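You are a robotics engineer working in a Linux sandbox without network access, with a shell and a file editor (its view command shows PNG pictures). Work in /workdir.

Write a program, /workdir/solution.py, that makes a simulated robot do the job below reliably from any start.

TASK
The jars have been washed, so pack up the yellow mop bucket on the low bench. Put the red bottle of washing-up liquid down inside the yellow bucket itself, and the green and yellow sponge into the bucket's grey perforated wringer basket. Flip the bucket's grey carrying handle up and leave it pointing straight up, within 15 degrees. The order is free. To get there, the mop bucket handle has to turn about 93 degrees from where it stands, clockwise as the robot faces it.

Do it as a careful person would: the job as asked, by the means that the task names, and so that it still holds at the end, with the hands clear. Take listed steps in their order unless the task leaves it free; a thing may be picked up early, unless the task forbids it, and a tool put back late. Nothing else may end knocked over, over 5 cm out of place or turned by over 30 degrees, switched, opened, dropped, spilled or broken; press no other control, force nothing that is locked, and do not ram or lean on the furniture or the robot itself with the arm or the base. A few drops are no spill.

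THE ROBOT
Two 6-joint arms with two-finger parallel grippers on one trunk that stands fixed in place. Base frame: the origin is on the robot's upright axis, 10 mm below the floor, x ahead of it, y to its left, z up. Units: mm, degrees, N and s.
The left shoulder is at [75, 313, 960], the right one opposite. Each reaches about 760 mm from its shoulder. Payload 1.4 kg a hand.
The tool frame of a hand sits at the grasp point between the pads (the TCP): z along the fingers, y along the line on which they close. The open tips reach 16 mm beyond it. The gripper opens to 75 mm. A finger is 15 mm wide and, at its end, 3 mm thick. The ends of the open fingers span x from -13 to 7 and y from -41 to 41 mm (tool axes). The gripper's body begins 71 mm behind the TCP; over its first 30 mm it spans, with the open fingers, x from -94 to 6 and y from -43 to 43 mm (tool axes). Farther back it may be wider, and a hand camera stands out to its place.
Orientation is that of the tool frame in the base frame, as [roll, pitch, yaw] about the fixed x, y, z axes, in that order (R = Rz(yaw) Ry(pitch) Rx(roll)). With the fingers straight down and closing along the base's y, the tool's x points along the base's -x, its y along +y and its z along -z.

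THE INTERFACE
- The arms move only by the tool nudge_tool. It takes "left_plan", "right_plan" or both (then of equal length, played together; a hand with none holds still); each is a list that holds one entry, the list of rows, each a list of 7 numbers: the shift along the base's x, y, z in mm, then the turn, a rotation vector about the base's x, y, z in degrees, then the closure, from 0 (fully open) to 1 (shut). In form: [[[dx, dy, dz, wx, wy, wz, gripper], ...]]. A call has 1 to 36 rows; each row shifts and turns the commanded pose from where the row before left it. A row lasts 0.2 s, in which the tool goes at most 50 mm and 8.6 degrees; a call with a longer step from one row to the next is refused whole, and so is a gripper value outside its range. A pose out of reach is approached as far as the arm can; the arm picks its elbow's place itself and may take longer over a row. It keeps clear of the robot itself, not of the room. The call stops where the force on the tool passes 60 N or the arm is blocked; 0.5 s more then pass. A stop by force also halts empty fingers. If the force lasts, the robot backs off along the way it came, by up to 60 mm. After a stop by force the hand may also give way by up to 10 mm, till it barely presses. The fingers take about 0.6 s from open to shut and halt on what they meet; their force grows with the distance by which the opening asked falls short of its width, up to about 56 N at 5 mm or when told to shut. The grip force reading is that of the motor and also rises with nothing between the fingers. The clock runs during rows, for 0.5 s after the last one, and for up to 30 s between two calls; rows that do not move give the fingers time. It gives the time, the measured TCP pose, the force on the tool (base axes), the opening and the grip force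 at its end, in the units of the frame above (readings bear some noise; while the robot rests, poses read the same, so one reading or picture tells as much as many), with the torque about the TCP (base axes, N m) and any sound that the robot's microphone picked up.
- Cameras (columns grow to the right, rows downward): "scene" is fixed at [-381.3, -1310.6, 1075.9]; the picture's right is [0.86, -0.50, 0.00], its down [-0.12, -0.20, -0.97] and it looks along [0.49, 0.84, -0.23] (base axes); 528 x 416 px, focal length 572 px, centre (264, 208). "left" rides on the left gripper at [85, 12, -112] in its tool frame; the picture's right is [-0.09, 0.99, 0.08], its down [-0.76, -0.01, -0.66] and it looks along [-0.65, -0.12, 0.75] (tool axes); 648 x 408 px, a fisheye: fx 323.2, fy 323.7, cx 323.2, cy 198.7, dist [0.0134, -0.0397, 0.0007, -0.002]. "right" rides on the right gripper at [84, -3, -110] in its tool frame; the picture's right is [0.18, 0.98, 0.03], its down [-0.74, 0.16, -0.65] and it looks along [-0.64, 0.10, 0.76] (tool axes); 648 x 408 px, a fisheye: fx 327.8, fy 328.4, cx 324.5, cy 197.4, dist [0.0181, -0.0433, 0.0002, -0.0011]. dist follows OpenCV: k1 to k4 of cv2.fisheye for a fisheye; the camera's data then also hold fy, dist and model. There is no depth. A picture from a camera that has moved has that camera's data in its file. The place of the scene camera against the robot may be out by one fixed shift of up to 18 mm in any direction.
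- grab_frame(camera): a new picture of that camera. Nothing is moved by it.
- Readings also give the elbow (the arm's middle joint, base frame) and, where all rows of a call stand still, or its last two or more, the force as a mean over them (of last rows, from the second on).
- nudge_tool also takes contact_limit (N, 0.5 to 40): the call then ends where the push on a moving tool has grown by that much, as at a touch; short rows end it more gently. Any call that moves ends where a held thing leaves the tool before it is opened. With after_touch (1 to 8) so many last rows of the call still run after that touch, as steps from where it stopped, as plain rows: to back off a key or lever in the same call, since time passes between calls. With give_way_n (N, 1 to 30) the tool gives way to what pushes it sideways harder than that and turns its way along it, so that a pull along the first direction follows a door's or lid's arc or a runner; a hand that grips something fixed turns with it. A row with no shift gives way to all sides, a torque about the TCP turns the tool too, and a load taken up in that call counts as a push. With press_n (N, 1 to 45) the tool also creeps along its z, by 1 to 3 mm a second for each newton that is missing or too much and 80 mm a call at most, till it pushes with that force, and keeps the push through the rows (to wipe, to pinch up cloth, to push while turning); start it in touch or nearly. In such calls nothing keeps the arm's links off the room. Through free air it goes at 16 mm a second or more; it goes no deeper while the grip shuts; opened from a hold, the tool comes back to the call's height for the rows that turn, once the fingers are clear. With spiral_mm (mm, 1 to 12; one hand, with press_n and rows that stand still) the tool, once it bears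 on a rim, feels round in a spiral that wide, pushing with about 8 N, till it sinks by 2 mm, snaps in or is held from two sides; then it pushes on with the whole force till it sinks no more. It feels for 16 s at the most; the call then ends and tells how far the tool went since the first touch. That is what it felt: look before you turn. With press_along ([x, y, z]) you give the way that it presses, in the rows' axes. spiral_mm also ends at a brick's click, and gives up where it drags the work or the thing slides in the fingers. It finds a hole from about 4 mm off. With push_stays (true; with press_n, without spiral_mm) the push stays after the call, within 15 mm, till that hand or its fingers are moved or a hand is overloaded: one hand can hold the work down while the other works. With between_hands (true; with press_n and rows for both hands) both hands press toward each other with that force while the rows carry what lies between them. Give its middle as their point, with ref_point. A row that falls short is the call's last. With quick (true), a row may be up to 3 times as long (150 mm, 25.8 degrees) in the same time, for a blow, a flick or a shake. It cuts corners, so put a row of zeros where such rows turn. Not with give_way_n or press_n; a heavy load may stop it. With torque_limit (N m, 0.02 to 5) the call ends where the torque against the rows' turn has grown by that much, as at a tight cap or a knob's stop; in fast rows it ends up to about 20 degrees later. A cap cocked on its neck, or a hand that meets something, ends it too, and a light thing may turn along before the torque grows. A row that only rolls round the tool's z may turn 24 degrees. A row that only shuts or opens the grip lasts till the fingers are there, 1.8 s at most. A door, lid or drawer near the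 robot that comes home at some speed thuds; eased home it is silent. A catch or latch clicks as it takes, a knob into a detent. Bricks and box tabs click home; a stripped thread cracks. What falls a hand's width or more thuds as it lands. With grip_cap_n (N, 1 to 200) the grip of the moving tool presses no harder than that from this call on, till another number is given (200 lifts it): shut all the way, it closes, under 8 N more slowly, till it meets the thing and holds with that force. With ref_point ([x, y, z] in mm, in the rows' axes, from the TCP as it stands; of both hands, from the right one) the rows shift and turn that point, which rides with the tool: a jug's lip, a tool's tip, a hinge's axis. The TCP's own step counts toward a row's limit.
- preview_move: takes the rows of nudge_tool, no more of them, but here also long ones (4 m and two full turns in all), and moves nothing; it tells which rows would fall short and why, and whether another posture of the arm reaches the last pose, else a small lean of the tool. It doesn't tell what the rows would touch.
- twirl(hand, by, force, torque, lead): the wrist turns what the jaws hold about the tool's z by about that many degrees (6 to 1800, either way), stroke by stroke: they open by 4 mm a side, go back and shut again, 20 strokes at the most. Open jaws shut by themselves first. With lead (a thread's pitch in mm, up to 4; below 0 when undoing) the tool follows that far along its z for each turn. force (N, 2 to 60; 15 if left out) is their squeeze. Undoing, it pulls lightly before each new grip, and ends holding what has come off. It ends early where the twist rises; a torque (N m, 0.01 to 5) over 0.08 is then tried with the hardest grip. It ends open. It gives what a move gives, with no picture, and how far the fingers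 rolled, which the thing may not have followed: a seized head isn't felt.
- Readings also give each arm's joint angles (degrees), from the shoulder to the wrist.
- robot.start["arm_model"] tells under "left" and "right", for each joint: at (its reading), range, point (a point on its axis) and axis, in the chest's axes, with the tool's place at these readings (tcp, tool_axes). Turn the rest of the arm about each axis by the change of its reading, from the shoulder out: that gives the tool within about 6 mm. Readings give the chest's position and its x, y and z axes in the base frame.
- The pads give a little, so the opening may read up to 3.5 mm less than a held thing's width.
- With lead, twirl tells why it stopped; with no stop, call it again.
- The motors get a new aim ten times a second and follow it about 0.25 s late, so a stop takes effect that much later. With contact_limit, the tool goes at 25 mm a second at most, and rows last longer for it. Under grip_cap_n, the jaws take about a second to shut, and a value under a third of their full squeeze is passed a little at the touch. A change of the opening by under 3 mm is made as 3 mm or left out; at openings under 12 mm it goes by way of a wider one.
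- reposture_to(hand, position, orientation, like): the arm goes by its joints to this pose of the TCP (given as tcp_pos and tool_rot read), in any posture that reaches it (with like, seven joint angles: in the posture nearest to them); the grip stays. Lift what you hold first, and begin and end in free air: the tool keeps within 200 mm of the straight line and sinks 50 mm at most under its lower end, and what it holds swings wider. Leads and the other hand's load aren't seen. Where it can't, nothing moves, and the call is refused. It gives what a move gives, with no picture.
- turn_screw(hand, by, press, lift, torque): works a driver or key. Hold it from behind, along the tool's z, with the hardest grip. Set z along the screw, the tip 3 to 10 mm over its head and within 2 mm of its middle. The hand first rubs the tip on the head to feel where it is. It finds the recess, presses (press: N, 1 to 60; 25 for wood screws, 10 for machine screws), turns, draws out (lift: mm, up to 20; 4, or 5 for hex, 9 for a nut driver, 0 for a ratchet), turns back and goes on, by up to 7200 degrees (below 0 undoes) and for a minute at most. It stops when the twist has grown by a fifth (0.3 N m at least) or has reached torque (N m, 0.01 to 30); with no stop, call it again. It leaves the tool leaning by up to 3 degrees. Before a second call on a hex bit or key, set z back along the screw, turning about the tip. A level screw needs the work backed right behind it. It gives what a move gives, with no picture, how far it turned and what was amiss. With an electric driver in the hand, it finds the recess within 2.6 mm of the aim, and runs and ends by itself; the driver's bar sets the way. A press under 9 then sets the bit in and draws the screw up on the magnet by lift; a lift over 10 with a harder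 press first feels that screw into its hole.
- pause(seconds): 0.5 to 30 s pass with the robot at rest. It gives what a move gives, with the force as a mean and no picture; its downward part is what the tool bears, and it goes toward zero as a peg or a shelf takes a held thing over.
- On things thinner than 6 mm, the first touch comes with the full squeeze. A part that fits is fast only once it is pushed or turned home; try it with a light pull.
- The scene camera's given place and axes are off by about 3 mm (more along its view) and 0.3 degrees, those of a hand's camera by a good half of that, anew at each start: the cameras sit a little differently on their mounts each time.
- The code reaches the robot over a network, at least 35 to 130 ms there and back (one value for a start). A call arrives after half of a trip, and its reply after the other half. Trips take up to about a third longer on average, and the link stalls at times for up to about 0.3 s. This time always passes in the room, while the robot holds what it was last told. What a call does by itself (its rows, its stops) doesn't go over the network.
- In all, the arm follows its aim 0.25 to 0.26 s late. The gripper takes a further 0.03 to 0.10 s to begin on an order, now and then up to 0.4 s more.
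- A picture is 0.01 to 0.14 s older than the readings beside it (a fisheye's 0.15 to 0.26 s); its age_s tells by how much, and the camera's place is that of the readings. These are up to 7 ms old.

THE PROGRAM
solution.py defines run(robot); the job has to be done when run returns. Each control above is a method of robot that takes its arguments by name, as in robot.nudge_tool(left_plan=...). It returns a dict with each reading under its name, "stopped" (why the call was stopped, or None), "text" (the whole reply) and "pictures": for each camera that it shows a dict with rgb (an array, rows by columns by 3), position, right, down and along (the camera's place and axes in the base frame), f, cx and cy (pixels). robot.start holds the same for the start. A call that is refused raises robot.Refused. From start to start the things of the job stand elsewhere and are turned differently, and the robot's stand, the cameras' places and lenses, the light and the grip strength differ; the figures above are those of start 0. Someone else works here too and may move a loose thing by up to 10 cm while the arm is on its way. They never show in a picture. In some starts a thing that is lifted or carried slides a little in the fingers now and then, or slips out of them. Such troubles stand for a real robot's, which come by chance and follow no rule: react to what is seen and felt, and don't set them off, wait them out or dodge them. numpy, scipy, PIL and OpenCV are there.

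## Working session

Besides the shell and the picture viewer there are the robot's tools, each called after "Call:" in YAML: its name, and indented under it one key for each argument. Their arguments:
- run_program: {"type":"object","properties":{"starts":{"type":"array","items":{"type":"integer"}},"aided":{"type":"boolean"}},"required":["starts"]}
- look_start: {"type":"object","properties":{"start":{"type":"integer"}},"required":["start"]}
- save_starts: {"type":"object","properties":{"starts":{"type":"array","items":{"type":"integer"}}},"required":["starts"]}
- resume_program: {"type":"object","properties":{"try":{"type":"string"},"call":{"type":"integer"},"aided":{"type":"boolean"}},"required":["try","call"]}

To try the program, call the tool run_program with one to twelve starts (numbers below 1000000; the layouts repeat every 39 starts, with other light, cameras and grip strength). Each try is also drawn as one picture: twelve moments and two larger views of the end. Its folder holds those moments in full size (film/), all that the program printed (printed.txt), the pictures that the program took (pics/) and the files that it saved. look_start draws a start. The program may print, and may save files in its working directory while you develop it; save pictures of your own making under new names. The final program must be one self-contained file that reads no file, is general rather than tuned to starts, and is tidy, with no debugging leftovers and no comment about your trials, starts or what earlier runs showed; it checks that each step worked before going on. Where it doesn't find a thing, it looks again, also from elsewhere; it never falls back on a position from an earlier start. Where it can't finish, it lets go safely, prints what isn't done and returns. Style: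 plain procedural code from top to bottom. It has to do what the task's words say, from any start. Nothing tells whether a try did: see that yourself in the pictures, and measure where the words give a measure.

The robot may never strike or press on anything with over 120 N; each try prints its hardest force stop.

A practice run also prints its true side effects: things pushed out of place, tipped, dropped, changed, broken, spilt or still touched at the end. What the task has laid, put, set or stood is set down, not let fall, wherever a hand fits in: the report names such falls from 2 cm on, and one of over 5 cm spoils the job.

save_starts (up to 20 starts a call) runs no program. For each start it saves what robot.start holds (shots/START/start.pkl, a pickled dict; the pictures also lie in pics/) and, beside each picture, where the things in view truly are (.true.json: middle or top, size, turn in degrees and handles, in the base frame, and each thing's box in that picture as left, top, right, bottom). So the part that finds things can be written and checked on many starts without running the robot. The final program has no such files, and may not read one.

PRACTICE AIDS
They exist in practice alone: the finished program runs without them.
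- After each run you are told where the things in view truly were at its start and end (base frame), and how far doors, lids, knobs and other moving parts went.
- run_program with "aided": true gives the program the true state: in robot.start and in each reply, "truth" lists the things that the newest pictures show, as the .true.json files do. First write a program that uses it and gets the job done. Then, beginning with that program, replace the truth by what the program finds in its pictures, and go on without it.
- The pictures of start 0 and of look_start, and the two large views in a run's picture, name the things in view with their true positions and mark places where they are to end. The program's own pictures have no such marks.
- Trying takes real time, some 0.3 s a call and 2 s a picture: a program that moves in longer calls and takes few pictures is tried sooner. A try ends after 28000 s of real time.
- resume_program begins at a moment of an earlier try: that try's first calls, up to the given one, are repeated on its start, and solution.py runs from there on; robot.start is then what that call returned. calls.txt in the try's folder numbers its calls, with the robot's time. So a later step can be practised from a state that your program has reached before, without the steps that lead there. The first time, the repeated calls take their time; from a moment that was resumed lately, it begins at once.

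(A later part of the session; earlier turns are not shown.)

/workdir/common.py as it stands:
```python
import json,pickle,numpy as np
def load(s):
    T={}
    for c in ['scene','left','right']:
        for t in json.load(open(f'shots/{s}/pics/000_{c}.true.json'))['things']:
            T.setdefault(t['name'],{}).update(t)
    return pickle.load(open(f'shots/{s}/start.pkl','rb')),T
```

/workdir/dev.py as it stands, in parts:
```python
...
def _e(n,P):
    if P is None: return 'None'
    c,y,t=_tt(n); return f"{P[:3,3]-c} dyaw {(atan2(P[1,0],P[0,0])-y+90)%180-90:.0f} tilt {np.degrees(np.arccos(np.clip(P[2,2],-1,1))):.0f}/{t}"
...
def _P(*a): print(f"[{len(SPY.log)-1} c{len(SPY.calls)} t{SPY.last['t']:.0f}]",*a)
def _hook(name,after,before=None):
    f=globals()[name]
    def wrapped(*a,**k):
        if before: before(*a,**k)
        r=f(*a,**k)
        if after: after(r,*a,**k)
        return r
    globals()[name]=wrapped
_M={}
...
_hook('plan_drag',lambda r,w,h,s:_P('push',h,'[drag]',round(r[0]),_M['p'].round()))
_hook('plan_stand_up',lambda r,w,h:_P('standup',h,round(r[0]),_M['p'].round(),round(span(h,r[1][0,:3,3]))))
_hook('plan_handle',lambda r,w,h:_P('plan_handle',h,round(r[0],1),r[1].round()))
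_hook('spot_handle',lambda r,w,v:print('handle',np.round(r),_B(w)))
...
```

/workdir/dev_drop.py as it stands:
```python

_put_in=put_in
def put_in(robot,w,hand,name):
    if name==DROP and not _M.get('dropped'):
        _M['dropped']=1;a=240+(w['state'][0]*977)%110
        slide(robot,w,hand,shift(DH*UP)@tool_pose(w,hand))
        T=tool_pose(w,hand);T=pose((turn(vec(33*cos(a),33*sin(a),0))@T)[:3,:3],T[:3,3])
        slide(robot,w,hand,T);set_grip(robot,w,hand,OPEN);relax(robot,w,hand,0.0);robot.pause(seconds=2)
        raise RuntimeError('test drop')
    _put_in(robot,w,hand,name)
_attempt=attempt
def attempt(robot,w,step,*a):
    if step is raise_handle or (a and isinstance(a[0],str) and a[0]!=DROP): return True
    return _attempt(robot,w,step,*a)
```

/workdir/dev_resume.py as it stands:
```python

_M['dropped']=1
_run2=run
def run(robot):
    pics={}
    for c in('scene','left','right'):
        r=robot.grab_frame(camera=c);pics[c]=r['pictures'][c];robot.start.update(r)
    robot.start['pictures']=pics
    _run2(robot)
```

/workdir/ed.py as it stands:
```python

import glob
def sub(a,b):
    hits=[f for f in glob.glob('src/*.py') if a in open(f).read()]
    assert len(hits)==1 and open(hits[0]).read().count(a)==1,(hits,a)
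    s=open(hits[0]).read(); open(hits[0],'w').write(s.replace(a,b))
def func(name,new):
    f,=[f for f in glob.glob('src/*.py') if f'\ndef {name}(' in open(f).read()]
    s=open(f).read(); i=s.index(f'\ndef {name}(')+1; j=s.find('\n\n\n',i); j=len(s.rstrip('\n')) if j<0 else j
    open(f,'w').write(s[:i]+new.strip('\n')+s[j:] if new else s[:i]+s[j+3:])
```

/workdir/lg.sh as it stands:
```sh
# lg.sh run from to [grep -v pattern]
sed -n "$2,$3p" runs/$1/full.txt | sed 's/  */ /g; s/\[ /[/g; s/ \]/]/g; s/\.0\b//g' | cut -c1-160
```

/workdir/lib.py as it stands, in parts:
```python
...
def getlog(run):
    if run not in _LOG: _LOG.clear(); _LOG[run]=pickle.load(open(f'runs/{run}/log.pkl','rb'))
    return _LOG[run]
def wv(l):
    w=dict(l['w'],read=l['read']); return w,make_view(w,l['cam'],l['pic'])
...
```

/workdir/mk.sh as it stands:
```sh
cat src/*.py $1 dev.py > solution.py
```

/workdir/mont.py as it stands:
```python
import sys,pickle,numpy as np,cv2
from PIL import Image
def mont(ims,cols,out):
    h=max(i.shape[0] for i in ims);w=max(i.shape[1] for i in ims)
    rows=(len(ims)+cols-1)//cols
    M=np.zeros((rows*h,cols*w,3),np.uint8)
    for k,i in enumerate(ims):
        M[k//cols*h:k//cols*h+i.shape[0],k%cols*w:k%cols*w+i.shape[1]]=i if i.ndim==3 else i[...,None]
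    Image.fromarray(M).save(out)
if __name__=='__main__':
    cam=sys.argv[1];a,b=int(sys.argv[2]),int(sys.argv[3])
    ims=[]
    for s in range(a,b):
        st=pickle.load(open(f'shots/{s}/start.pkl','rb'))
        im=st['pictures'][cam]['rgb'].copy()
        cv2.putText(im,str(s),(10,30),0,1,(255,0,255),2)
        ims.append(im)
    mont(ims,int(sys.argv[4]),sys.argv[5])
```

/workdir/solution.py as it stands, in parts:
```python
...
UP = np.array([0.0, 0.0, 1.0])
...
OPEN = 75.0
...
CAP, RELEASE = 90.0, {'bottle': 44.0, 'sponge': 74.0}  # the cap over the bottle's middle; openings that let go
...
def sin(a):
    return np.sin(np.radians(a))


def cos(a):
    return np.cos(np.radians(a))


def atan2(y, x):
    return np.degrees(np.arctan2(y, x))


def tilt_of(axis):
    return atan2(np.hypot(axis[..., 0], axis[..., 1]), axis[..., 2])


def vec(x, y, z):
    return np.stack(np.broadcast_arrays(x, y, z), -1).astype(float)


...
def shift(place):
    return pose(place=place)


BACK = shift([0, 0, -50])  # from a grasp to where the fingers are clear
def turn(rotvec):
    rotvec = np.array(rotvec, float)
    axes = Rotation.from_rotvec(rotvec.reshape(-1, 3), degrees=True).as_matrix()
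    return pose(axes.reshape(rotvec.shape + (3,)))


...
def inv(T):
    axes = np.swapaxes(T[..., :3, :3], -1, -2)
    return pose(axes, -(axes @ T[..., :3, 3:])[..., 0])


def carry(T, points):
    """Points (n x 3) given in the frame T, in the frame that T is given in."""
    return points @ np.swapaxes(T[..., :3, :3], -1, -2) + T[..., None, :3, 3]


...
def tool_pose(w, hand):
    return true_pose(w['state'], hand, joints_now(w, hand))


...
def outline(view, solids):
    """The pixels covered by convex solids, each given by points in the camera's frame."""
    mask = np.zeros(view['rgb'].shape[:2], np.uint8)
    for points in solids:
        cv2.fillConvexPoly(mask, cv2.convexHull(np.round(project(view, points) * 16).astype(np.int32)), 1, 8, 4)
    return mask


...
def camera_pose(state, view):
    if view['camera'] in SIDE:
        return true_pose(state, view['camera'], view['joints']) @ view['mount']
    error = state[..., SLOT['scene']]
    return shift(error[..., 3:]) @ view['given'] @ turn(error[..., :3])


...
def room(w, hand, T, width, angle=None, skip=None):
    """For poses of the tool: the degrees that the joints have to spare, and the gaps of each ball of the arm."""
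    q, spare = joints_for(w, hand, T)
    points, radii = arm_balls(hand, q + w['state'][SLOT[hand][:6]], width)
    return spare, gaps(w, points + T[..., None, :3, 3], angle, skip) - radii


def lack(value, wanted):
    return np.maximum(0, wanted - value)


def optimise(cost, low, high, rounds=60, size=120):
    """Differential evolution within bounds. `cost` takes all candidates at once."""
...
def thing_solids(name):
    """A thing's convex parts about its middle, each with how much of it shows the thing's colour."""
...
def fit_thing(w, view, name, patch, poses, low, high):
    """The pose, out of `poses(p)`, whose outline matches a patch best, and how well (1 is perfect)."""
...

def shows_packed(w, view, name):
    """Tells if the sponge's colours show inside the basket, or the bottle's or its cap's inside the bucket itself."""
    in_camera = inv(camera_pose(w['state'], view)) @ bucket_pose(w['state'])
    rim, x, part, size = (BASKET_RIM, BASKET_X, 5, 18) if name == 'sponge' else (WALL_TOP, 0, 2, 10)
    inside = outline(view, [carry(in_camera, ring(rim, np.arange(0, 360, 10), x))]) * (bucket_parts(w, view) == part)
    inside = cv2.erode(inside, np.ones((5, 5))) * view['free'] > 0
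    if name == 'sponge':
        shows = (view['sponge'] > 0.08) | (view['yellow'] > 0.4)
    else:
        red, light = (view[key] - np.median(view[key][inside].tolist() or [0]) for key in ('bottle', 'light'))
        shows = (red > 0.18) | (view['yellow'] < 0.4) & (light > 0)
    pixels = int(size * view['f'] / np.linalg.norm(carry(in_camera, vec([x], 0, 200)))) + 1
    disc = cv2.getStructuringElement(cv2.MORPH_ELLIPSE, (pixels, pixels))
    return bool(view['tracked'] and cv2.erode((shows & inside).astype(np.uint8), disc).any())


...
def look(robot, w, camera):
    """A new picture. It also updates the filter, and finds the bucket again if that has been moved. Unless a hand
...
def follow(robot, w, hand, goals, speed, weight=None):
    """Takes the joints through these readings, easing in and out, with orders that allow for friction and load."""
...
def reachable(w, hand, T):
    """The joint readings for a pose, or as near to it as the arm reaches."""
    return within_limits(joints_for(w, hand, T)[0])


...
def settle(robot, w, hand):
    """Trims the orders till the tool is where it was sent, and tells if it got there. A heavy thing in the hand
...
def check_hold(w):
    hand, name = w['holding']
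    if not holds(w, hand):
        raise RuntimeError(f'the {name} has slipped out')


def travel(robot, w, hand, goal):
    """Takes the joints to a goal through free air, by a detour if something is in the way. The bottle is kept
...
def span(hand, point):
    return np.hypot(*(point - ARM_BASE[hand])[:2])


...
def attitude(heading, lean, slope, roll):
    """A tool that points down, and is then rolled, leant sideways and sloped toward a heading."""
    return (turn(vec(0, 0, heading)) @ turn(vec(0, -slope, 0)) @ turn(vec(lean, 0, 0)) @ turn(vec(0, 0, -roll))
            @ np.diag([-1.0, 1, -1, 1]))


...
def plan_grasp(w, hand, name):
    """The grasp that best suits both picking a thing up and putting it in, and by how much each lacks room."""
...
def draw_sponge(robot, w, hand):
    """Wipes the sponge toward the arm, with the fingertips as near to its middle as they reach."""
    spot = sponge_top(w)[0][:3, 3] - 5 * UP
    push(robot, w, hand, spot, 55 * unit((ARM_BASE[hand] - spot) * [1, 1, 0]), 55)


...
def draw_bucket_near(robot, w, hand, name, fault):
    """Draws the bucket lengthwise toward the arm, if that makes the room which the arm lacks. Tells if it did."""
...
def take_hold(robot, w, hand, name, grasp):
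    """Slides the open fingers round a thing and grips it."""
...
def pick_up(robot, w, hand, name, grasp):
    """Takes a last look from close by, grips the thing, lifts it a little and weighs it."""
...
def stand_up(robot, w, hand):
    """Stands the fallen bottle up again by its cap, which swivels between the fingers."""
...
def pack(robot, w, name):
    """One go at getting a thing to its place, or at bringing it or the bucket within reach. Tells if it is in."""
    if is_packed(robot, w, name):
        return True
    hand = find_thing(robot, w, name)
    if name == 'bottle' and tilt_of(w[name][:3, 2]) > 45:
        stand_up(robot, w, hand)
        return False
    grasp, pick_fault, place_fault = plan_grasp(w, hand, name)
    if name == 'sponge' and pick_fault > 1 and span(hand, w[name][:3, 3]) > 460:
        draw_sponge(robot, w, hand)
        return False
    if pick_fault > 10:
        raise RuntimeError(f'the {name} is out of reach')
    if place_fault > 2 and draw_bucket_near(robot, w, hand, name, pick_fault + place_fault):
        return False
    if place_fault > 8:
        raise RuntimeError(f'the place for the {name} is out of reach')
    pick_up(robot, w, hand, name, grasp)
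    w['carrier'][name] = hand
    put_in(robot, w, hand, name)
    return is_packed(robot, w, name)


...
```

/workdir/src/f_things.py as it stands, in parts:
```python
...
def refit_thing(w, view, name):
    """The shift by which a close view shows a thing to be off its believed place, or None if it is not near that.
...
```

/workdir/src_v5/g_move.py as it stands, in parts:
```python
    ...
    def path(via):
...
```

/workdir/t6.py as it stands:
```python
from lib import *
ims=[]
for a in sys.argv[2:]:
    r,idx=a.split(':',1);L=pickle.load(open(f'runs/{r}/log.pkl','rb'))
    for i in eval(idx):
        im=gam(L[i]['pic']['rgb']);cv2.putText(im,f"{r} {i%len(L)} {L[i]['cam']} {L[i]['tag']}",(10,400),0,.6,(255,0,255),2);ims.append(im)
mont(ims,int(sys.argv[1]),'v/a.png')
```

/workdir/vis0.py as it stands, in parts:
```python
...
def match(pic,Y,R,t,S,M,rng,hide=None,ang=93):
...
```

View /workdir/v/a.png

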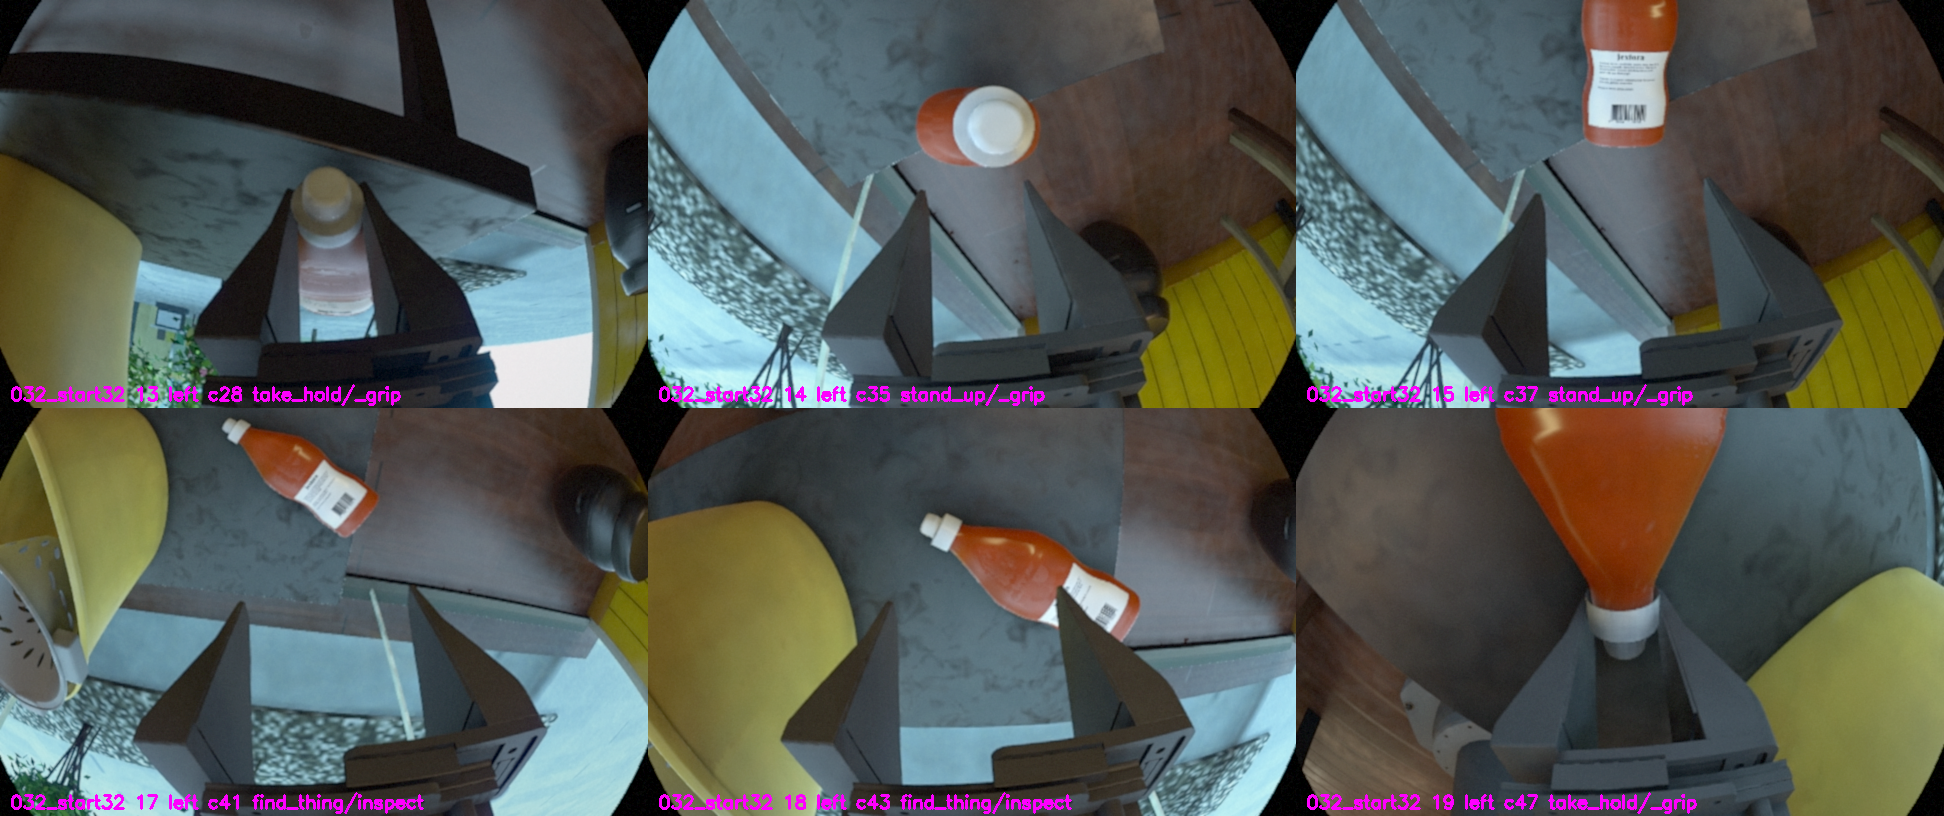

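```bash
cd /workdir && export OMP_NUM_THREADS=1 OPENBLAS_NUM_THREADS=1; cat > e10.py <<'E'
from ed import *
func('plan_stand_up','''
def plan_hoist(w, hand):
    """The cost and the poses of a way on which the lying bottle is hoisted by its cap, swivelling between the
    fingers till it hangs over the spot where its middle lay."""
    axis, progress = w['bottle'][:3, 2], np.linspace(0, 1, 7)[:, None]
    caps = (shift(w['bottle'][:3, 3] - 2 * UP) @ turn(atan2(axis[1], axis[0]) * UP)
            @ shift(vec((CAP - 2) * cos(90 * progress), 0, 220 * sin(90 * progress)))
            @ turn(vec(0, 90 - 70 * progress, 0)))

    def judge(p):
        way = caps @ attitude(p[:, 0] + progress * p[:, 1], 0, (1 - progress) * p[:, 2] + progress * p[:, 3], 0)
        spare, arm = room(w, hand, np.r_[way, way[:1] @ BACK], OPEN, skip='bottle')
        fault = lack(spare.min(0), 2) + lack(arm[2].min((0, 2)), 2) + lack(arm[[0, 1, 3]].min((0, 1, 3)), 12)
        return 10 * fault + ((p[:, 1:] / [30, 60, 15]) ** 2).sum(1), way

    p, cost = optimise(lambda p: judge(p)[0], [-60, -60, -95, -20], [240, 60, 95, 40])
    return cost, judge(p[None])[1][:, 0], caps[-1, 0] @ turn((90 + p[1]) * UP) @ shift(-CAP * UP)
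''')
func('stand_up','''
def hoist(robot, w, hand):
    """Lifts the fallen bottle by its cap, and looks how it hangs."""
    cost, way, hanging = plan_hoist(w, hand)
    if cost > 60:
        raise RuntimeError('the bottle lies out of reach')
    travel(robot, w, hand, reachable(w, hand, way[0] @ BACK))
    take_hold(robot, w, hand, 'bottle', way[0])
    w['held'], w['holding'] = inv(way[-1]) @ hanging, (hand, 'bottle')
    w['bottle'] = shift(w['bottle'][:3, 3] + 87 * UP) @ turn(atan2(hanging[1, 0], hanging[0, 0]) * UP)
    follow(robot, w, hand, reachable(w, hand, way[1:]), 50, 8.0)
    settle(robot, w, hand)
    check_hold(w)
    w['held'] = spot_swivel(w, look(robot, w, hand))
''')
sub('''def shows_packed(''','''def spot_swivel(w, view):
    """The pose in the hand of the bottle that hangs by its cap."""
    tool, eye = tool_pose(w, view['camera']), camera_pose(w['state'], view)
    covered = outline(view, [carry(inv(eye) @ tool @ w['held'], points) for _, points in thing_solids('bottle')])
    return inv(tool) @ fit_thing(w, view, 'bottle', np.argwhere(covered)[:, ::-1],
                                 lambda p: tool @ turn(p) @ w['held'], [-5, -40, -5], [5, 40, 5])[0]


def shows_packed(''')
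sub('''    if name == 'bottle' and tilt_of(w[name][:3, 2]) > 45:
        stand_up(robot, w, hand)
        return False
    grasp, pick_fault, place_fault = plan_grasp(w, hand, name)
    if name == 'sponge' and pick_fault > 1 and span(hand, w[name][:3, 3]) > 460:
        draw_sponge(robot, w, hand)
        return False
    if pick_fault > 10:
        raise RuntimeError(f'the {name} is out of reach')
    if place_fault > 2 and draw_bucket_near(robot, w, hand, name, pick_fault + place_fault):
        return False
    if place_fault > 8:
        raise RuntimeError(f'the place for the {name} is out of reach')
    pick_up(robot, w, hand, name, grasp)
    w['carrier'][name] = hand
''','''    if name == 'bottle' and tilt_of(w[name][:3, 2]) > 45:
        hoist(robot, w, hand)
    else:
        grasp, pick_fault, place_fault = plan_grasp(w, hand, name)
        if name == 'sponge' and pick_fault > 1 and span(hand, w[name][:3, 3]) > 460:
            draw_sponge(robot, w, hand)
            return False
        if pick_fault > 10:
            raise RuntimeError(f'the {name} is out of reach')
        if place_fault > 2 and draw_bucket_near(robot, w, hand, name, pick_fault + place_fault):
            return False
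        if place_fault > 8:
            raise RuntimeError(f'the place for the {name} is out of reach')
        pick_up(robot, w, hand, name, grasp)
    w['carrier'][name] = hand
''')
s=open('dev.py').read().replace("'plan_stand_up'","'plan_hoist'").replace("_hook('plan_handle'","_hook('spot_swivel',lambda r,w,v:_P('swivel',_M['p'],_M['m'],_e('bottle',tool_pose(w,v['camera'])@r)))\n_hook('plan_handle'")
open('dev.py','w').write(s)
E
python e10.py; sh mk.sh; (echo; echo "DROP,DH='bottle',0"; cat dev_drop.py dev_resume.py) >> solution.py; python -c "import solution"
```

```text
(no output)
```

Call:
resume_program:
  try: "026_start14"
  call: 136
  aided: true

```text
start 14: the program ran to its end; ended at 794 s after 219 calls; force stops 0; side effects: none; picture: runs/033_start14/film.png
truly, at the start (base frame, mm): washing-up liquid middle [605.0, 348.0, 501.0], turned -124.0 degrees; mop bucket top [637.0, 45.0, 393.0], turned -175.0 degrees; sponge middle [556.0, -199.0, 405.0]; mop bucket top [482.0, 32.0, 546.0], turned -175.0 degrees; mop bucket handle middle [539.0, 130.0, 630.0], turned to 93.0 degrees (shut 93.0, open -93.0)
truly, at the end (base frame, mm): washing-up liquid middle [587.0, 85.0, 505.0], turned -46.0 degrees; mop bucket top [626.0, 58.0, 393.0], turned -169.0 degrees; sponge middle [556.0, -199.0, 405.0]; mop bucket top [474.0, 28.0, 546.0], turned -169.0 degrees; mop bucket handle middle [520.0, 131.0, 630.0], turned to 93.0 degrees (shut 93.0, open -93.0); jar lid middle [570.0, -505.0, 806.0], turned -83.0 degrees
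truly, parts that move: mop bucket handle turns from 93 (shut) to -93 (open) degrees: 93 at the start, 93 to 93 on the way, 93 at the end
Mishap: the place for the bottle is out of reach
Mishap: stopped in row 9 (left hand): the held thing left the tool; the commanded pose is 
Mishap: stopped in row 8 (left hand): the held thing left the tool; the commanded pose is 
Mishap: stopped in row 9 (left hand): the held thing left the tool; the commanded pose is 
Mishap: the hand is caught on something
Done: the bucket is packed and its handle is up.
```

Call:
resume_program:
  try: "026_start32"
  call: 80
  aided: true

```text
start 32: the program ran to its end; ended at 416 s after 82 calls; force stops 0; side effects: none; picture: runs/034_start32/film.png
truly, at the start (base frame, mm): washing-up liquid middle [611.0, 265.0, 500.0], turned 139.0 degrees; sponge middle [385.0, -214.0, 404.0]; mop bucket top [644.0, 37.0, 545.0], turned -8.0 degrees; mop bucket handle middle [568.0, -46.0, 629.0], turned to 93.0 degrees (shut 93.0, open -93.0)
truly, at the end (base frame, mm): washing-up liquid middle [478.0, 76.0, 504.0], turned -128.0 degrees; sponge middle [385.0, -214.0, 404.0]; mop bucket top [644.0, 37.0, 545.0], turned -7.0 degrees; mop bucket handle middle [568.0, -46.0, 629.0], turned to 93.0 degrees (shut 93.0, open -93.0); jar lid middle [466.0, -570.0, 805.0], turned -104.0 degrees
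truly, parts that move: mop bucket handle turns from 93 (shut) to -93 (open) degrees: 93 at the start, 93 to 93 on the way, 93 at the end
Mishap: stopped in row 19 (left hand): the held thing left the tool; the commanded pose is
Done: the bucket is packed and its handle is up.
```

Call:
resume_program:
  try: "026_start35"
  call: 79
  aided: true

```text
start 35: the program ran to its end; ended at 481 s after 110 calls; force stops 0; side effects: none; picture: runs/035_start35/film.png
truly, at the start (base frame, mm): washing-up liquid middle [478.0, 335.0, 499.0], turned -55.0 degrees; mop bucket top [554.0, -18.0, 391.0], turned 89.0 degrees; sponge middle [447.0, -293.0, 403.0]; mop bucket top [556.0, 137.0, 544.0], turned 89.0 degrees; mop bucket handle middle [648.0, 71.0, 628.0], turned to 93.0 degrees (shut 93.0, open -93.0)
truly, at the end (base frame, mm): washing-up liquid middle [550.0, -20.0, 503.0], turned 43.0 degrees; sponge middle [447.0, -293.0, 403.0]; mop bucket top [556.0, 137.0, 544.0], turned 89.0 degrees; mop bucket handle middle [648.0, 71.0, 628.0], turned to 93.0 degrees (shut 93.0, open -93.0); jar lid middle [587.0, -606.0, 804.0], turned -131.0 degrees
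truly, parts that move: mop bucket handle turns from 93 (shut) to -93 (open) degrees: 93 at the start, 93 to 93 on the way, 93 at the end
Mishap: the place for the bottle is out of reach
Done: the bucket is packed and its handle is up.
```

```bash
cd /workdir; sh lg.sh 034_start32 8 32 | sed 's/ B \[.*//'; echo; sh lg.sh 033_start14 8 200 | sed 's/ B \[.*//' | grep -v -e ' mv ' -e ' grip ' | head -50; echo;  sh lg.sh 035_start35 8 24 | sed 's/ B \[.*//'
```

```text
[12 c24 t312] standup left 0 [169. -0. -42. 0.] 296
[12 c26 t324] mv take_hold l lag [-1.8 -0.6 -1.2] w 74.5 0.1
[13 c28 t325] grip take_hold l lag [-1.9 -0.7 -2.1] w 30 53.1
Mishap: stopped in row 19 (left hand): the held thing left the tool; the commanded pose is now the measured one
[15 c35 t347] spot bottle left [-3.6 2. 6.9] dyaw 1 tilt 0/0 0.04
[15 c35 t347] plan bottle left [0. 0.] q [7. 68. 100. 7. 98. 56.] held [10. 0. 81.]
[16 c37 t356] refit bottle [-1.3 3. 0.5] 0.98 was [-3.6 2. 6.9] dyaw 1 tilt 0/0
[16 c38 t357] mv pick_up l lag [-1.4 0. -0.1] w 74.9 0.1
[17 c39 t357] refit bottle [-0. -0.1 -0.4] 0.98 was [-4.9 5. 7.4] dyaw 1 tilt 0/0
[17 c40 t359] mv pick_up l lag [1.5 0.3 1.] w 74.9 0
[17 c41 t361] mv take_hold l lag [0.5 1.3 0.2] w 74.9 0.1
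[18 c43 t362] grip take_hold l lag [1.1 -0.2 0.2] w 30 52.6
[18 c44 t365] mv pick_up l lag [-7. -1.3 -6.7] w 30 52.8 [-4.8 4.8 8.2] dyaw 1 tilt 1/2
[18 c46 t367] place 0 [-109.4 21.5 -70.1 0. -0. -0.] l lag [-1.9 -0.5 0.3] w 30 52.7 W 10.8 [-3.7 4.7 8.2] dyaw 1 tilt 0/1
[20 c50 t378] mv put_in l lag [0.4 -1. -1.5] w 30 53.1 [-2.8 3.5 7.3] dyaw 1 tilt 0/0
[22 c53 t382] mv put_in l lag [1.1 -3.3 1.2] w 30 52.9 [-2.7 3.2 7.2] dyaw 1 tilt 0/0
[24 c58 t386] mv put_in l lag [-2.5 -1.3 -1.9] w 30 52.8 [-2. 3.4 8.1] dyaw 1 tilt 0/1
[26 c65 t393] mv set_down l lag [2.6 -3.2 6.] w 30 53 [-2.3 3.3 7.9] dyaw 1 tilt 0/0
[26 c66 t394] fl relax l lag [-1.8 -0.4 -1.5] w 30 53.4
[26 c67 t396] fl relax l lag [-0.6 -1.9 0.1] w 30 53.2
[27 c69 t396] grip set_down l lag [-0.3 -1.1 0.2] w 44.1 0.1
[28 c71 t403] fl put_in l lag [0.3 1. -0.6] w 44.1 0.1
[29 c74 t408] packed bottle True [-102.9 16.1 113.1] 0
Done: the bucket is packed and its handle is up.

[11 c24 t404] standup left 0 [180. 0. -37. -0.] 419
[12 c31 t433] fl hoist l lag [25.3 6.7 25.] w 23.5 52.8
[13 c36 t438] swivel [0.8 -36.1 -5.] -0.4 [11.8 2.1 10.6] dyaw 8 tilt 57/60
[13 c36 t438] place 19.6 [-75. -58.4 119. 2.8 0. 0.1] l lag [-1.4 0.1 -3.7] w 23.5 53 W 2.9 [11.8 2.1 10.6] dyaw 8 tilt 57/60
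Mishap: the place for the bottle is out of reach
[14 c40 t451] fl relax l lag [1.2 0. -10.2] w 23.5 52.8
[14 c41 t452] fl relax l lag [2.1 0.4 -10.3] w 23.5 52.9
[18 c52 t478] packed bottle False [45.1 -388.6 108.5] 0
[19 c55 t494] spot bottle left [-1.1 4.9 7.] dyaw 3 tilt 0/0 0.14
[19 c55 t494] plan bottle left [0. 9.2] q [30. 69. 107. -9. 137. 80.] held [59. 0. 54.]
[19 c55 t494] plan bottle left [0. 3.1] q [27. 66. 109. -9. 127. 74.] held [49. 0. 64.]
[19 c55 t494] plan bottle left [0. 0.] q [23. 65. 111. -14. 118. 63.] held [41. 0. 69.]
[19 c55 t494] push left [drag] 0 [0. 0. 0. -0.]
[19 c55 t494] push right [drag] 0 [-0. -0. 0. -0.]
[19 c55 t494] push left [-186. 0. 120.] 688 [-14.7 57.1 73.5 0.3 4.5 -0.1]
[19 c55 t494] push right [-186. 0. 120.] 1269 [-14.5 55.6 91.4 0.6 5.9 0.]
[20 c57 t509] push left [drag] 0 [0. 0. 0. 0.]
[23 c70 t530] fl relax l lag [1.5 -1.1 0.6] w 35.9 43.4
drawn [-49.3 -8.5 0.] [-42.4 -8.9 -0.2] 191
[29 c80 t543] spot bottle left [5.4 4.8 6.6] dyaw 3 tilt 0/0 0.16
[29 c80 t543] plan bottle left [0. 0.] q [23. 65. 111. -18. 118. 57.] held [41. 0. 69.]
[30 c82 t553] refit bottle [-2.9 -2.2 -6.2] 0.97 was [5.4 4.8 6.6] dyaw 3 tilt 0/0
[31 c85 t555] refit bottle [2.1 -1.7 -2.2] 0.97 was [2.5 2.7 0.4] dyaw 3 tilt 0/0
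Mishap: stopped in row 9 (left hand): the held thing left the tool; the commanded pose is now the measured one
[34 c96 t571] spot bottle left [0.4 2.2 6.4] dyaw 5 tilt 0/0 0.5
[34 c96 t571] plan bottle left [0. 0.4] q [26. 69. 99. -3. 122. 71.] held [44. 0. 68.]
[35 c98 t580] refit bottle [-2.8 3.7 -3.6] 0.97 was [0.4 2.2 6.4] dyaw 5 tilt 0/0
[36 c100 t582] refit bottle [3.3 -4.2 -3.] 0.97 was [-2.4 6. 2.8] dyaw 5 tilt 0/0
Mishap: stopped in row 8 (left hand): the held thing left the tool; the commanded pose is now the measured one
Mishap: stopped in row 9 (left hand): the held thing left the tool; the commanded pose is now the measured one
[40 c117 t603] spot bottle left [-0.2 1.1 5.3] dyaw 6 tilt 0/0 0.33
[40 c117 t603] plan bottle left [0. 0.3] q [26. 66. 111. -22. 117. 50.] held [44. 0. 68.]
[41 c119 t613] refit bottle [0.4 3.8 -4.5] 0.96 was [-0.2 1.1 5.3] dyaw 6 tilt 0/0
[42 c121 t615] refit bottle [4.2 -2.8 -3.1] 0.97 was [0.2 4.9 0.8] dyaw 6 tilt 0/0
[43 c128 t626] place 0.2 [-101.5 -39.8 44.5 1. 0. 0.1] l lag [-0.3 -0.2 2.1] w 29.2 51.9 W 3.5 [4.4 1.2 -1.] dyaw 7 tilt 1/2
[48 c149 t658] settle l lag [-3.2 1.2 -6.2] w 29.2 52.3 1.9
[52 c157 t666] fl relax l lag [0.4 1.6 0.4] w 29.2 51.9
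[52 c158 t667] fl relax l lag [0.2 1.1 -0.4] w 29.2 51.8
[54 c162 t674] fl put_in l lag [0.9 -0.3 -0.4] w 44.2 0.2
[56 c167 t683] packed bottle True [-56.2 -34.5 113.7] 0
[57 c168 t683] push left [drag] 14 [29. -0. 3. 45.]
[57 c168 t683] push right [drag] 38 [-57. 1. -3. 45.]
[57 c168 t683] push left [186. 0. 120.] 98 [28.1 -0.4 43.5 0. 0. 0.4]
[57 c168 t683] push right [186. 0. 120.] 22 [25.3 61. 115. 0. 24.2 0.2]
[58 c171 t697] push right [186. 0. 120.] 22 [25.3 61. 114.9 0.1 24.5 0.2]
[60 c180 t714] settle r lag [-7.1 -3. -9.8] w 0 41 0
[60 c181 t716] fl relax r lag [-4. -0.6 -1.6] w 0 40.9
Mishap: the hand is caught on something
[61 c182 t716] push left [drag] 14 [29. -0. 2. 45.]
[61 c182 t716] push right [drag] 38 [-57. 0. -3. 45.]

[11 c23 t298] standup left 3 [192. 49. -38. -4.] 308
[11 c25 t308] mv take_hold l lag [-0.5 0.5 -2.] w 74.9 0
[12 c27 t309] grip take_hold l lag [-1.7 0.6 -2.7] w 30 57.2
[12 c30 t328] fl hoist l lag [6.3 -3. 4.] w 29.6 56.5
[13 c35 t332] swivel [-1.7 -6.7 2.7] 0.7 [-6.1 -0.8 0.9] dyaw -4 tilt 23/20
[13 c35 t332] place 17.3 [-84.9 64.6 -116. 7.5 -0. 0.] l lag [2. -0. 2.2] w 29.6 57.1 W 7.1 [-6.1 -0.8 0.9] dyaw -4 tilt 23/20
Mishap: the place for the bottle is out of reach
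[14 c38 t342] mv set_down l lag [1.5 -1.7 9.] w 29.6 56.8 [-5.2 -2.6 1.2] dyaw -4 tilt 1/6
[14 c39 t343] fl relax l lag [-0.3 -0.1 0.3] w 29.6 57.2
[14 c40 t345] fl relax l lag [-0.9 0.1 -0.5] w 29.6 57.3
[15 c42 t346] grip set_down l lag [-1.8 -0.2 0.] w 43.7 0
[15 c43 t348] mv free_hands l lag [-1.9 -0.9 0.3] w 43.7 0
[18 c51 t374] packed bottle False [153. 123.4 116.1] 0
[19 c54 t388] spot bottle left [-1.1 1.7 -0.8] dyaw 6 tilt 0/0 -0.2
[19 c54 t388] plan bottle left [0. 2.9] q [-5. 70. 118. -37. 112. 38.] held [48. -0. 65.]
[19 c54 t388] plan bottle left [4.9 3.5] q [-5. 73. 122. -53. 110. 29.] held [55. -0. 59.]
[20 c56 t402] refit bottle [-0.6 1.5 1.5] 0.98 was [-1.1 1.7 -0.8] dyaw 6 tilt 0/0
```

```bash
cd /workdir; export OMP_NUM_THREADS=1 OPENBLAS_NUM_THREADS=1; grep -n "29 c80" runs/033_start14/full.txt | head -1 | cut -c1-10; sh lg.sh 033_start14 50 100 | sed 's/ B \[.*//' | awk '/31 c85/,/place/' | grep -v refit; python t6.py 3 '033_start14:[31,32,36,37,42,43]' >/dev/null
```

```text
41:[29 c80
```

View /workdir/v/a.png

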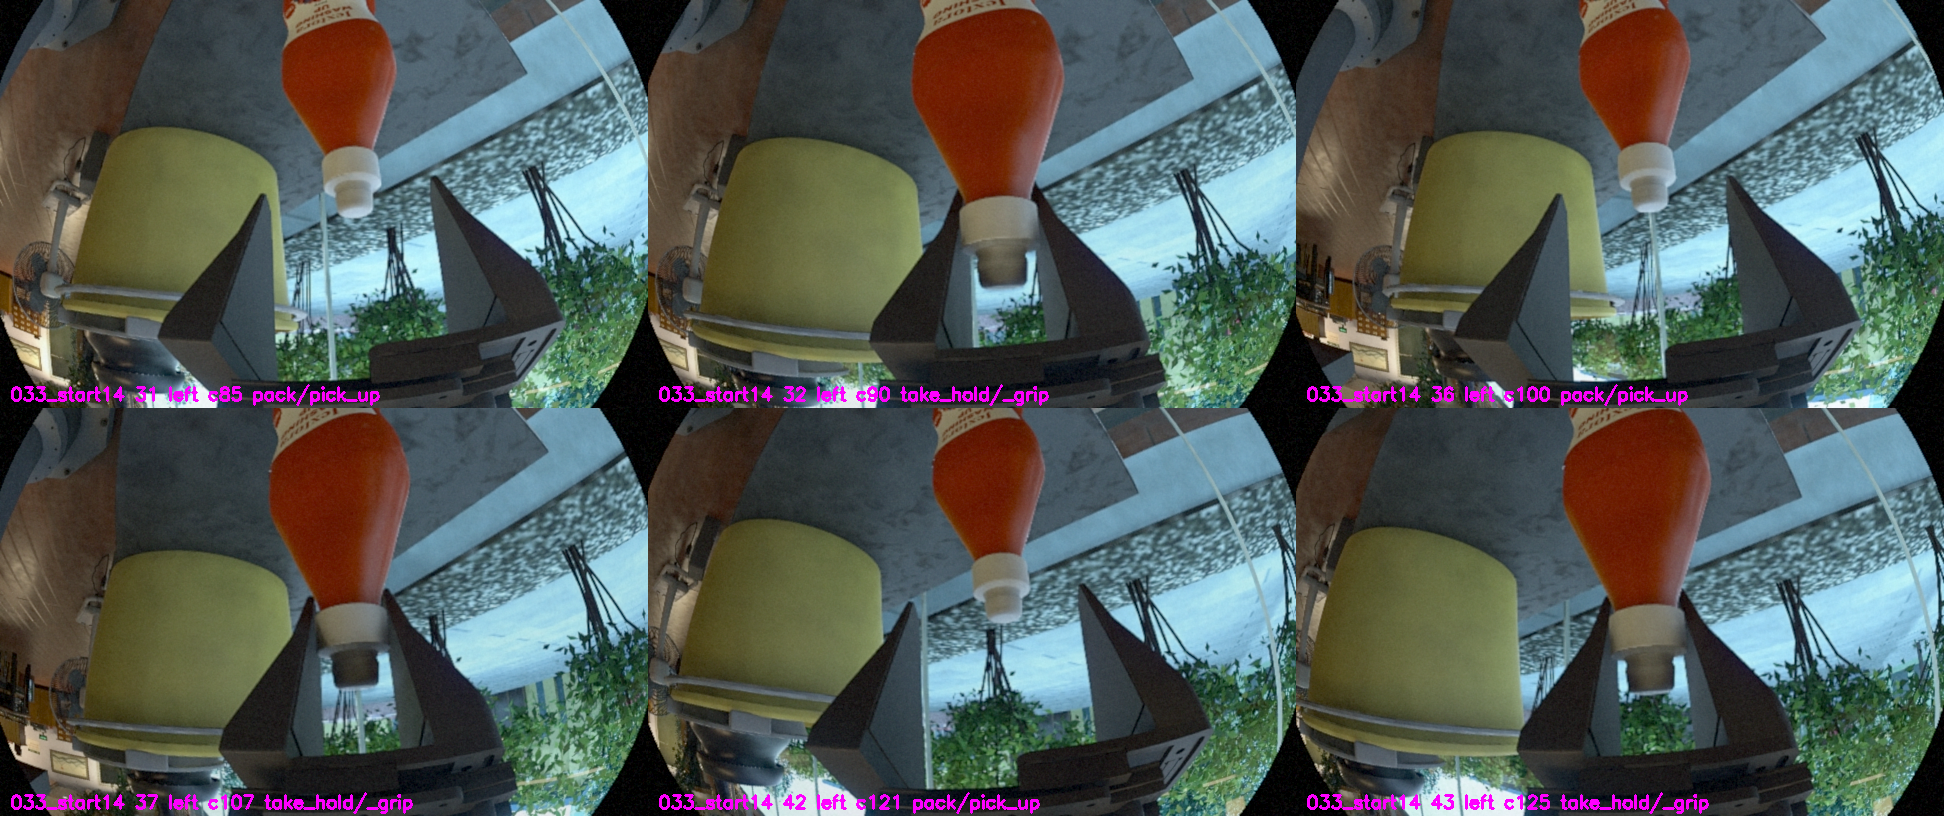

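```bash
cd /workdir; sh lg.sh 033_start14 43 76 | sed 's/ B \[.*//' | grep -v -e refit -e 'mv pick_up.*w 74' | cut -c1-110; grep -h "grip take_hold" runs/02[234]_*/full.txt | awk '{for(i=1;i<=NF;i++) if($i=="w" && $(i+2)>40) print $(i+1)}' | sort -n | uniq -c | tr '\n' ';'; grep -h "left the tool" runs/02[234]_*/full.txt | cut -c1-80 | sort | uniq -c
```

```text
[30 c83 t554] mv pick_up l lag [-3.1 0.4 -1.8] w 75 0
[31 c86 t557] mv pick_up l lag [4.1 1.1 0.9] w 75 0.1
[31 c88 t560] mv take_hold l lag [-0.5 0.7 -0.5] w 75 0.1
[32 c90 t561] grip take_hold l lag [1.9 -0.4 0.1] w 29.1 53.1
Mishap: stopped in row 9 (left hand): the held thing left the tool; the commanded pose is now the measured one
[34 c96 t571] spot bottle left [0.4 2.2 6.4] dyaw 5 tilt 0/0 0.5
[34 c96 t571] plan bottle left [0. 0.4] q [26. 69. 99. -3. 122. 71.] held [44. 0. 68.]
[35 c99 t582] mv pick_up l lag [-0.2 -1.3 -0.3] w 75 0
[36 c101 t583] mv pick_up l lag [-3. -1.4 -2.9] w 75 0
[36 c105 t588] mv take_hold l lag [0.3 0.9 -0.3] w 75 0.1
[37 c107 t590] grip take_hold l lag [3.3 -0.7 1.4] w 30.4 51.9
Mishap: stopped in row 8 (left hand): the held thing left the tool; the commanded pose is now the measured one
Mishap: stopped in row 9 (left hand): the held thing left the tool; the commanded pose is now the measured one
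[40 c117 t603] spot bottle left [-0.2 1.1 5.3] dyaw 6 tilt 0/0 0.33
[40 c117 t603] plan bottle left [0. 0.3] q [26. 66. 111. -22. 117. 50.] held [44. 0. 68.]
[41 c120 t615] mv pick_up l lag [-0.5 -1.1 -1.4] w 75 0.1
[42 c122 t616] mv pick_up l lag [0.9 1.5 0.5] w 75 0.1
[42 c123 t619] mv take_hold l lag [0.4 -0.2 -0.7] w 75 0.1
[43 c125 t620] grip take_hold l lag [3. -3. 0.9] w 29.2 52.7
[43 c126 t623] mv pick_up l lag [19.5 6.3 15.9] w 29.2 52.9 [5.2 0.6 1.3] dyaw 7 tilt 4/5
[43 c128 t626] place 0.2 [-101.5 -39.8 44.5 1. 0. 0.1] l lag [-0.3 -0.2 2.1] w 29.2 51.9 W 3.5 [4.4 1.2 -1.] d
[45 c137 t646] mv put_in l lag [-1.4 1.7 -10.5] w 29.2 52.5 [14. -9. 5.7] dyaw 6 tilt 1/11
[48 c145 t654] mv put_in l lag [-2.6 2. -5.6] w 29.2 51.9 [11.2 -9.5 2.7] dyaw 6 tilt 1/11
[48 c149 t658] settle l lag [-3.2 1.2 -6.2] w 29.2 52.3 1.9
[50 c152 t661] mv put_in l lag [3.5 -0.8 2.5] w 29.2 51.9 [20.9 9.9 4.5] dyaw 7 tilt 1/11
[52 c156 t665] mv set_down l lag [2.9 0.4 4.6] w 29.2 51.9 [23.7 11.6 4.6] dyaw 7 tilt 0/11
[52 c157 t666] fl relax l lag [0.4 1.6 0.4] w 29.2 51.9
[52 c158 t667] fl relax l lag [0.2 1.1 -0.4] w 29.2 51.8
      1 Mishap: stopped in row 8 (left hand): the held thing left the tool; the commande
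      1 Mishap: stopped in row 9 (left hand): the held thing left the tool; the commande
```

```bash
cd /workdir; export OMP_NUM_THREADS=1 OPENBLAS_NUM_THREADS=1; cat > t45.py <<'E'
# bottle grips: true cap position in the tool frame, width, outcome
from lib import *
import re
for p in sorted(x for a in sys.argv[1:] for x in glob.glob('runs/'+a)):
    run=os.path.basename(p);txt=open(p+'/full.txt').read().split('\n')
    idx=[(n,int(m.group(1)),int(m.group(2))) for n,l in enumerate(txt) for m in [re.match(r'\[(\d+) c(\d+) t\d+\] grip take_hold.* w [\d.]+ ([\d.]+)',l)] if m and float(m.group(3))>30]
    if not idx: continue
    L=getlog(run);C=pickle.load(open(p+'/calls.pkl','rb'))
    for n,i,c in idx:
        l=L[i];w,v=wv(l);h=l['cam']
        if l['read'][h+'_width']>36 : continue
        held=inv(tool_pose(w,h))@w['bottle']
        ev=[(k-c,C[k][2][h+'_width']) for k in range(c,min(c+45,len(C))) if C[k][2].get('stopped') and 'left the' in C[k][2]['stopped']]
        d=refit_thing(w,v,'bottle')
        cap=None if d is None else carry(inv(tool_pose(w,h))@shift(d)@w['bottle'],vec([0],0,CAP))[0].round()
        tl=[int(x) for t in txt[n:n+14] for x in re.findall(r'mv (?:put_in|set_down).* tilt \d+/(\d+)',t)]
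        print(run[:3]+'_'+run[9:],i,'w',l['read'][h+'_width'],'slope',round(atan2(held[0,3],held[2,3])),'cap',cap,'tilt',max(tl or [-1]),ev or '')
E
python t45.py '02[234]_*' '03[345]*' | sed 's/\. / /g; s/  */ /g'
```

```text
033_14 12 w 23.6 slope -39 cap None tilt 8 
033_14 32 w 29.1 slope 32 cap [ -1 0 -12.] tilt -1 [(0, 0.0), (17, 15.1), (21, 0.0)]
033_14 37 w 30.4 slope 36 cap [-6 -1 -3.] tilt 11 [(0, 15.1), (4, 0.0)]
033_14 43 w 29.2 slope 37 cap [ 0 -1 -13.] tilt 11 
034_32 13 w 30.0 slope -45 cap None tilt 0 [(1, 0.0)]
034_32 18 w 30.0 slope 8 cap [-5 -2 -7.] tilt 1 
035_35 12 w 30.0 slope -41 cap None tilt 6 
035_35 22 w 30.8 slope 38 cap [-5 -2 -7.] tilt 3 
```

```bash
cd /workdir; export OMP_NUM_THREADS=1 OPENBLAS_NUM_THREADS=1; sed -i 's/grip take_hold/grip (?:take_hold|pick_up)/' t45.py; python t45.py '02[2346]_*' | sed 's/\. / /g; s/  */ /g; s/slope //; s/cap //; s/tilt /t/' | paste - - | cut -c1-150
```

```text
022_13 30 w 30.0 35 [-1 -3 0.] t1 	022_14 21 w 29.8 38 [-3 -2 2.] t2 
022_15 30 w 29.7 36 [ 1 -4 -4.] t2 	022_16 13 w 28.6 28 [ 2 -3 -2.] t1 
022_17 21 w 29.9 40 [-3 -3 5.] t1 	022_18 13 w 30.0 13 [ 1 -1 -2.] t1 [(40, 74.9)]
022_19 51 w 29.9 28 [-4 -3 -1.] t2 	022_20 52 w 30.0 30 [-1 -2 -3.] t1 
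022_21 49 w 29.8 31 [ 1 -1 -3.] t1 	022_23 50 w 29.9 35 [ 0 -1 1.] t1 
022_24 30 w 29.9 29 [-1 -1 1.] t0 [(0, 0.0)]	022_24 36 w 29.9 30 [-1 -2 -2.] t1 
022_25 13 w 29.9 36 [-1 -3 1.] t1 	023_19 44 w 30.0 31 [ 1 -1 -1.] t2 
023_23 44 w 29.9 30 [-0 -2 0.] t1 	023_26 45 w 28.8 36 [ 0 -1 -5.] t2 
023_27 13 w 30.0 32 [ 0 -2 -2.] t1 	023_28 13 w 30.0 33 [-0 -2 -5.] t1 
023_30 37 w 29.9 50 [ 2 1 -3.] t0 	023_30 46 w 27.4 50 [-4 -3 -1.] t1 
023_30 55 w 29.9 49 [-3 -0 -2.] t1 	023_30 64 w 27.4 49 [-6 -4 6.] t1 
023_31 54 w 30.0 35 [ 3 -2 -5.] t1 	023_32 30 w 30.0 35 [-0 -1 -5.] t1 
023_33 13 w 30.0 36 [-2 -3 5.] t1 	023_35 13 w 28.5 32 [ 2 -3 -5.] t2 
023_37 13 w 30.0 36 [ 0 -2 1.] t0 	023_38 44 w 29.7 35 [ 3 -1 -3.] t4 [(13, 0.0)]
024_0 33 w 29.4 45 [-6 -4 -3.] t1 	024_22 46 w 30.0 8 [-5 -0 -9.] t1 
024_30 23 w 32.2 27 [-6 -1 -9.] t1 	024_34 48 w 29.2 31 [ 1 -4 -13.] t2 
024_38 49 w 32.8 27 [ -4 -2 -12.] t2 	024_6 48 w 30.0 7 [-3 0 -9.] t0 
026_14 26 w 28.6 34 [ -1 -1 -12.] t33 	026_19 15 w 34.3 28 [-9 -3 -3.] t16 
026_19 24 w 34.6 28 [-8 -3 -2.] t2 	026_32 15 w 31.2 29 [-2 1 -8.] t22 
026_35 14 w 29.3 33 [-3 -2 -9.] t23 	026_6 15 w 30.0 7 [-3 -1 -3.] t-1 [(0, 0.0), (19, 0.0)]
026_6 20 w 30.0 7 [-6 -0 -2.] t33 [(0, 0.0)]	026_6 25 w 29.9 8 [-3 -1 -3.] t33 
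```

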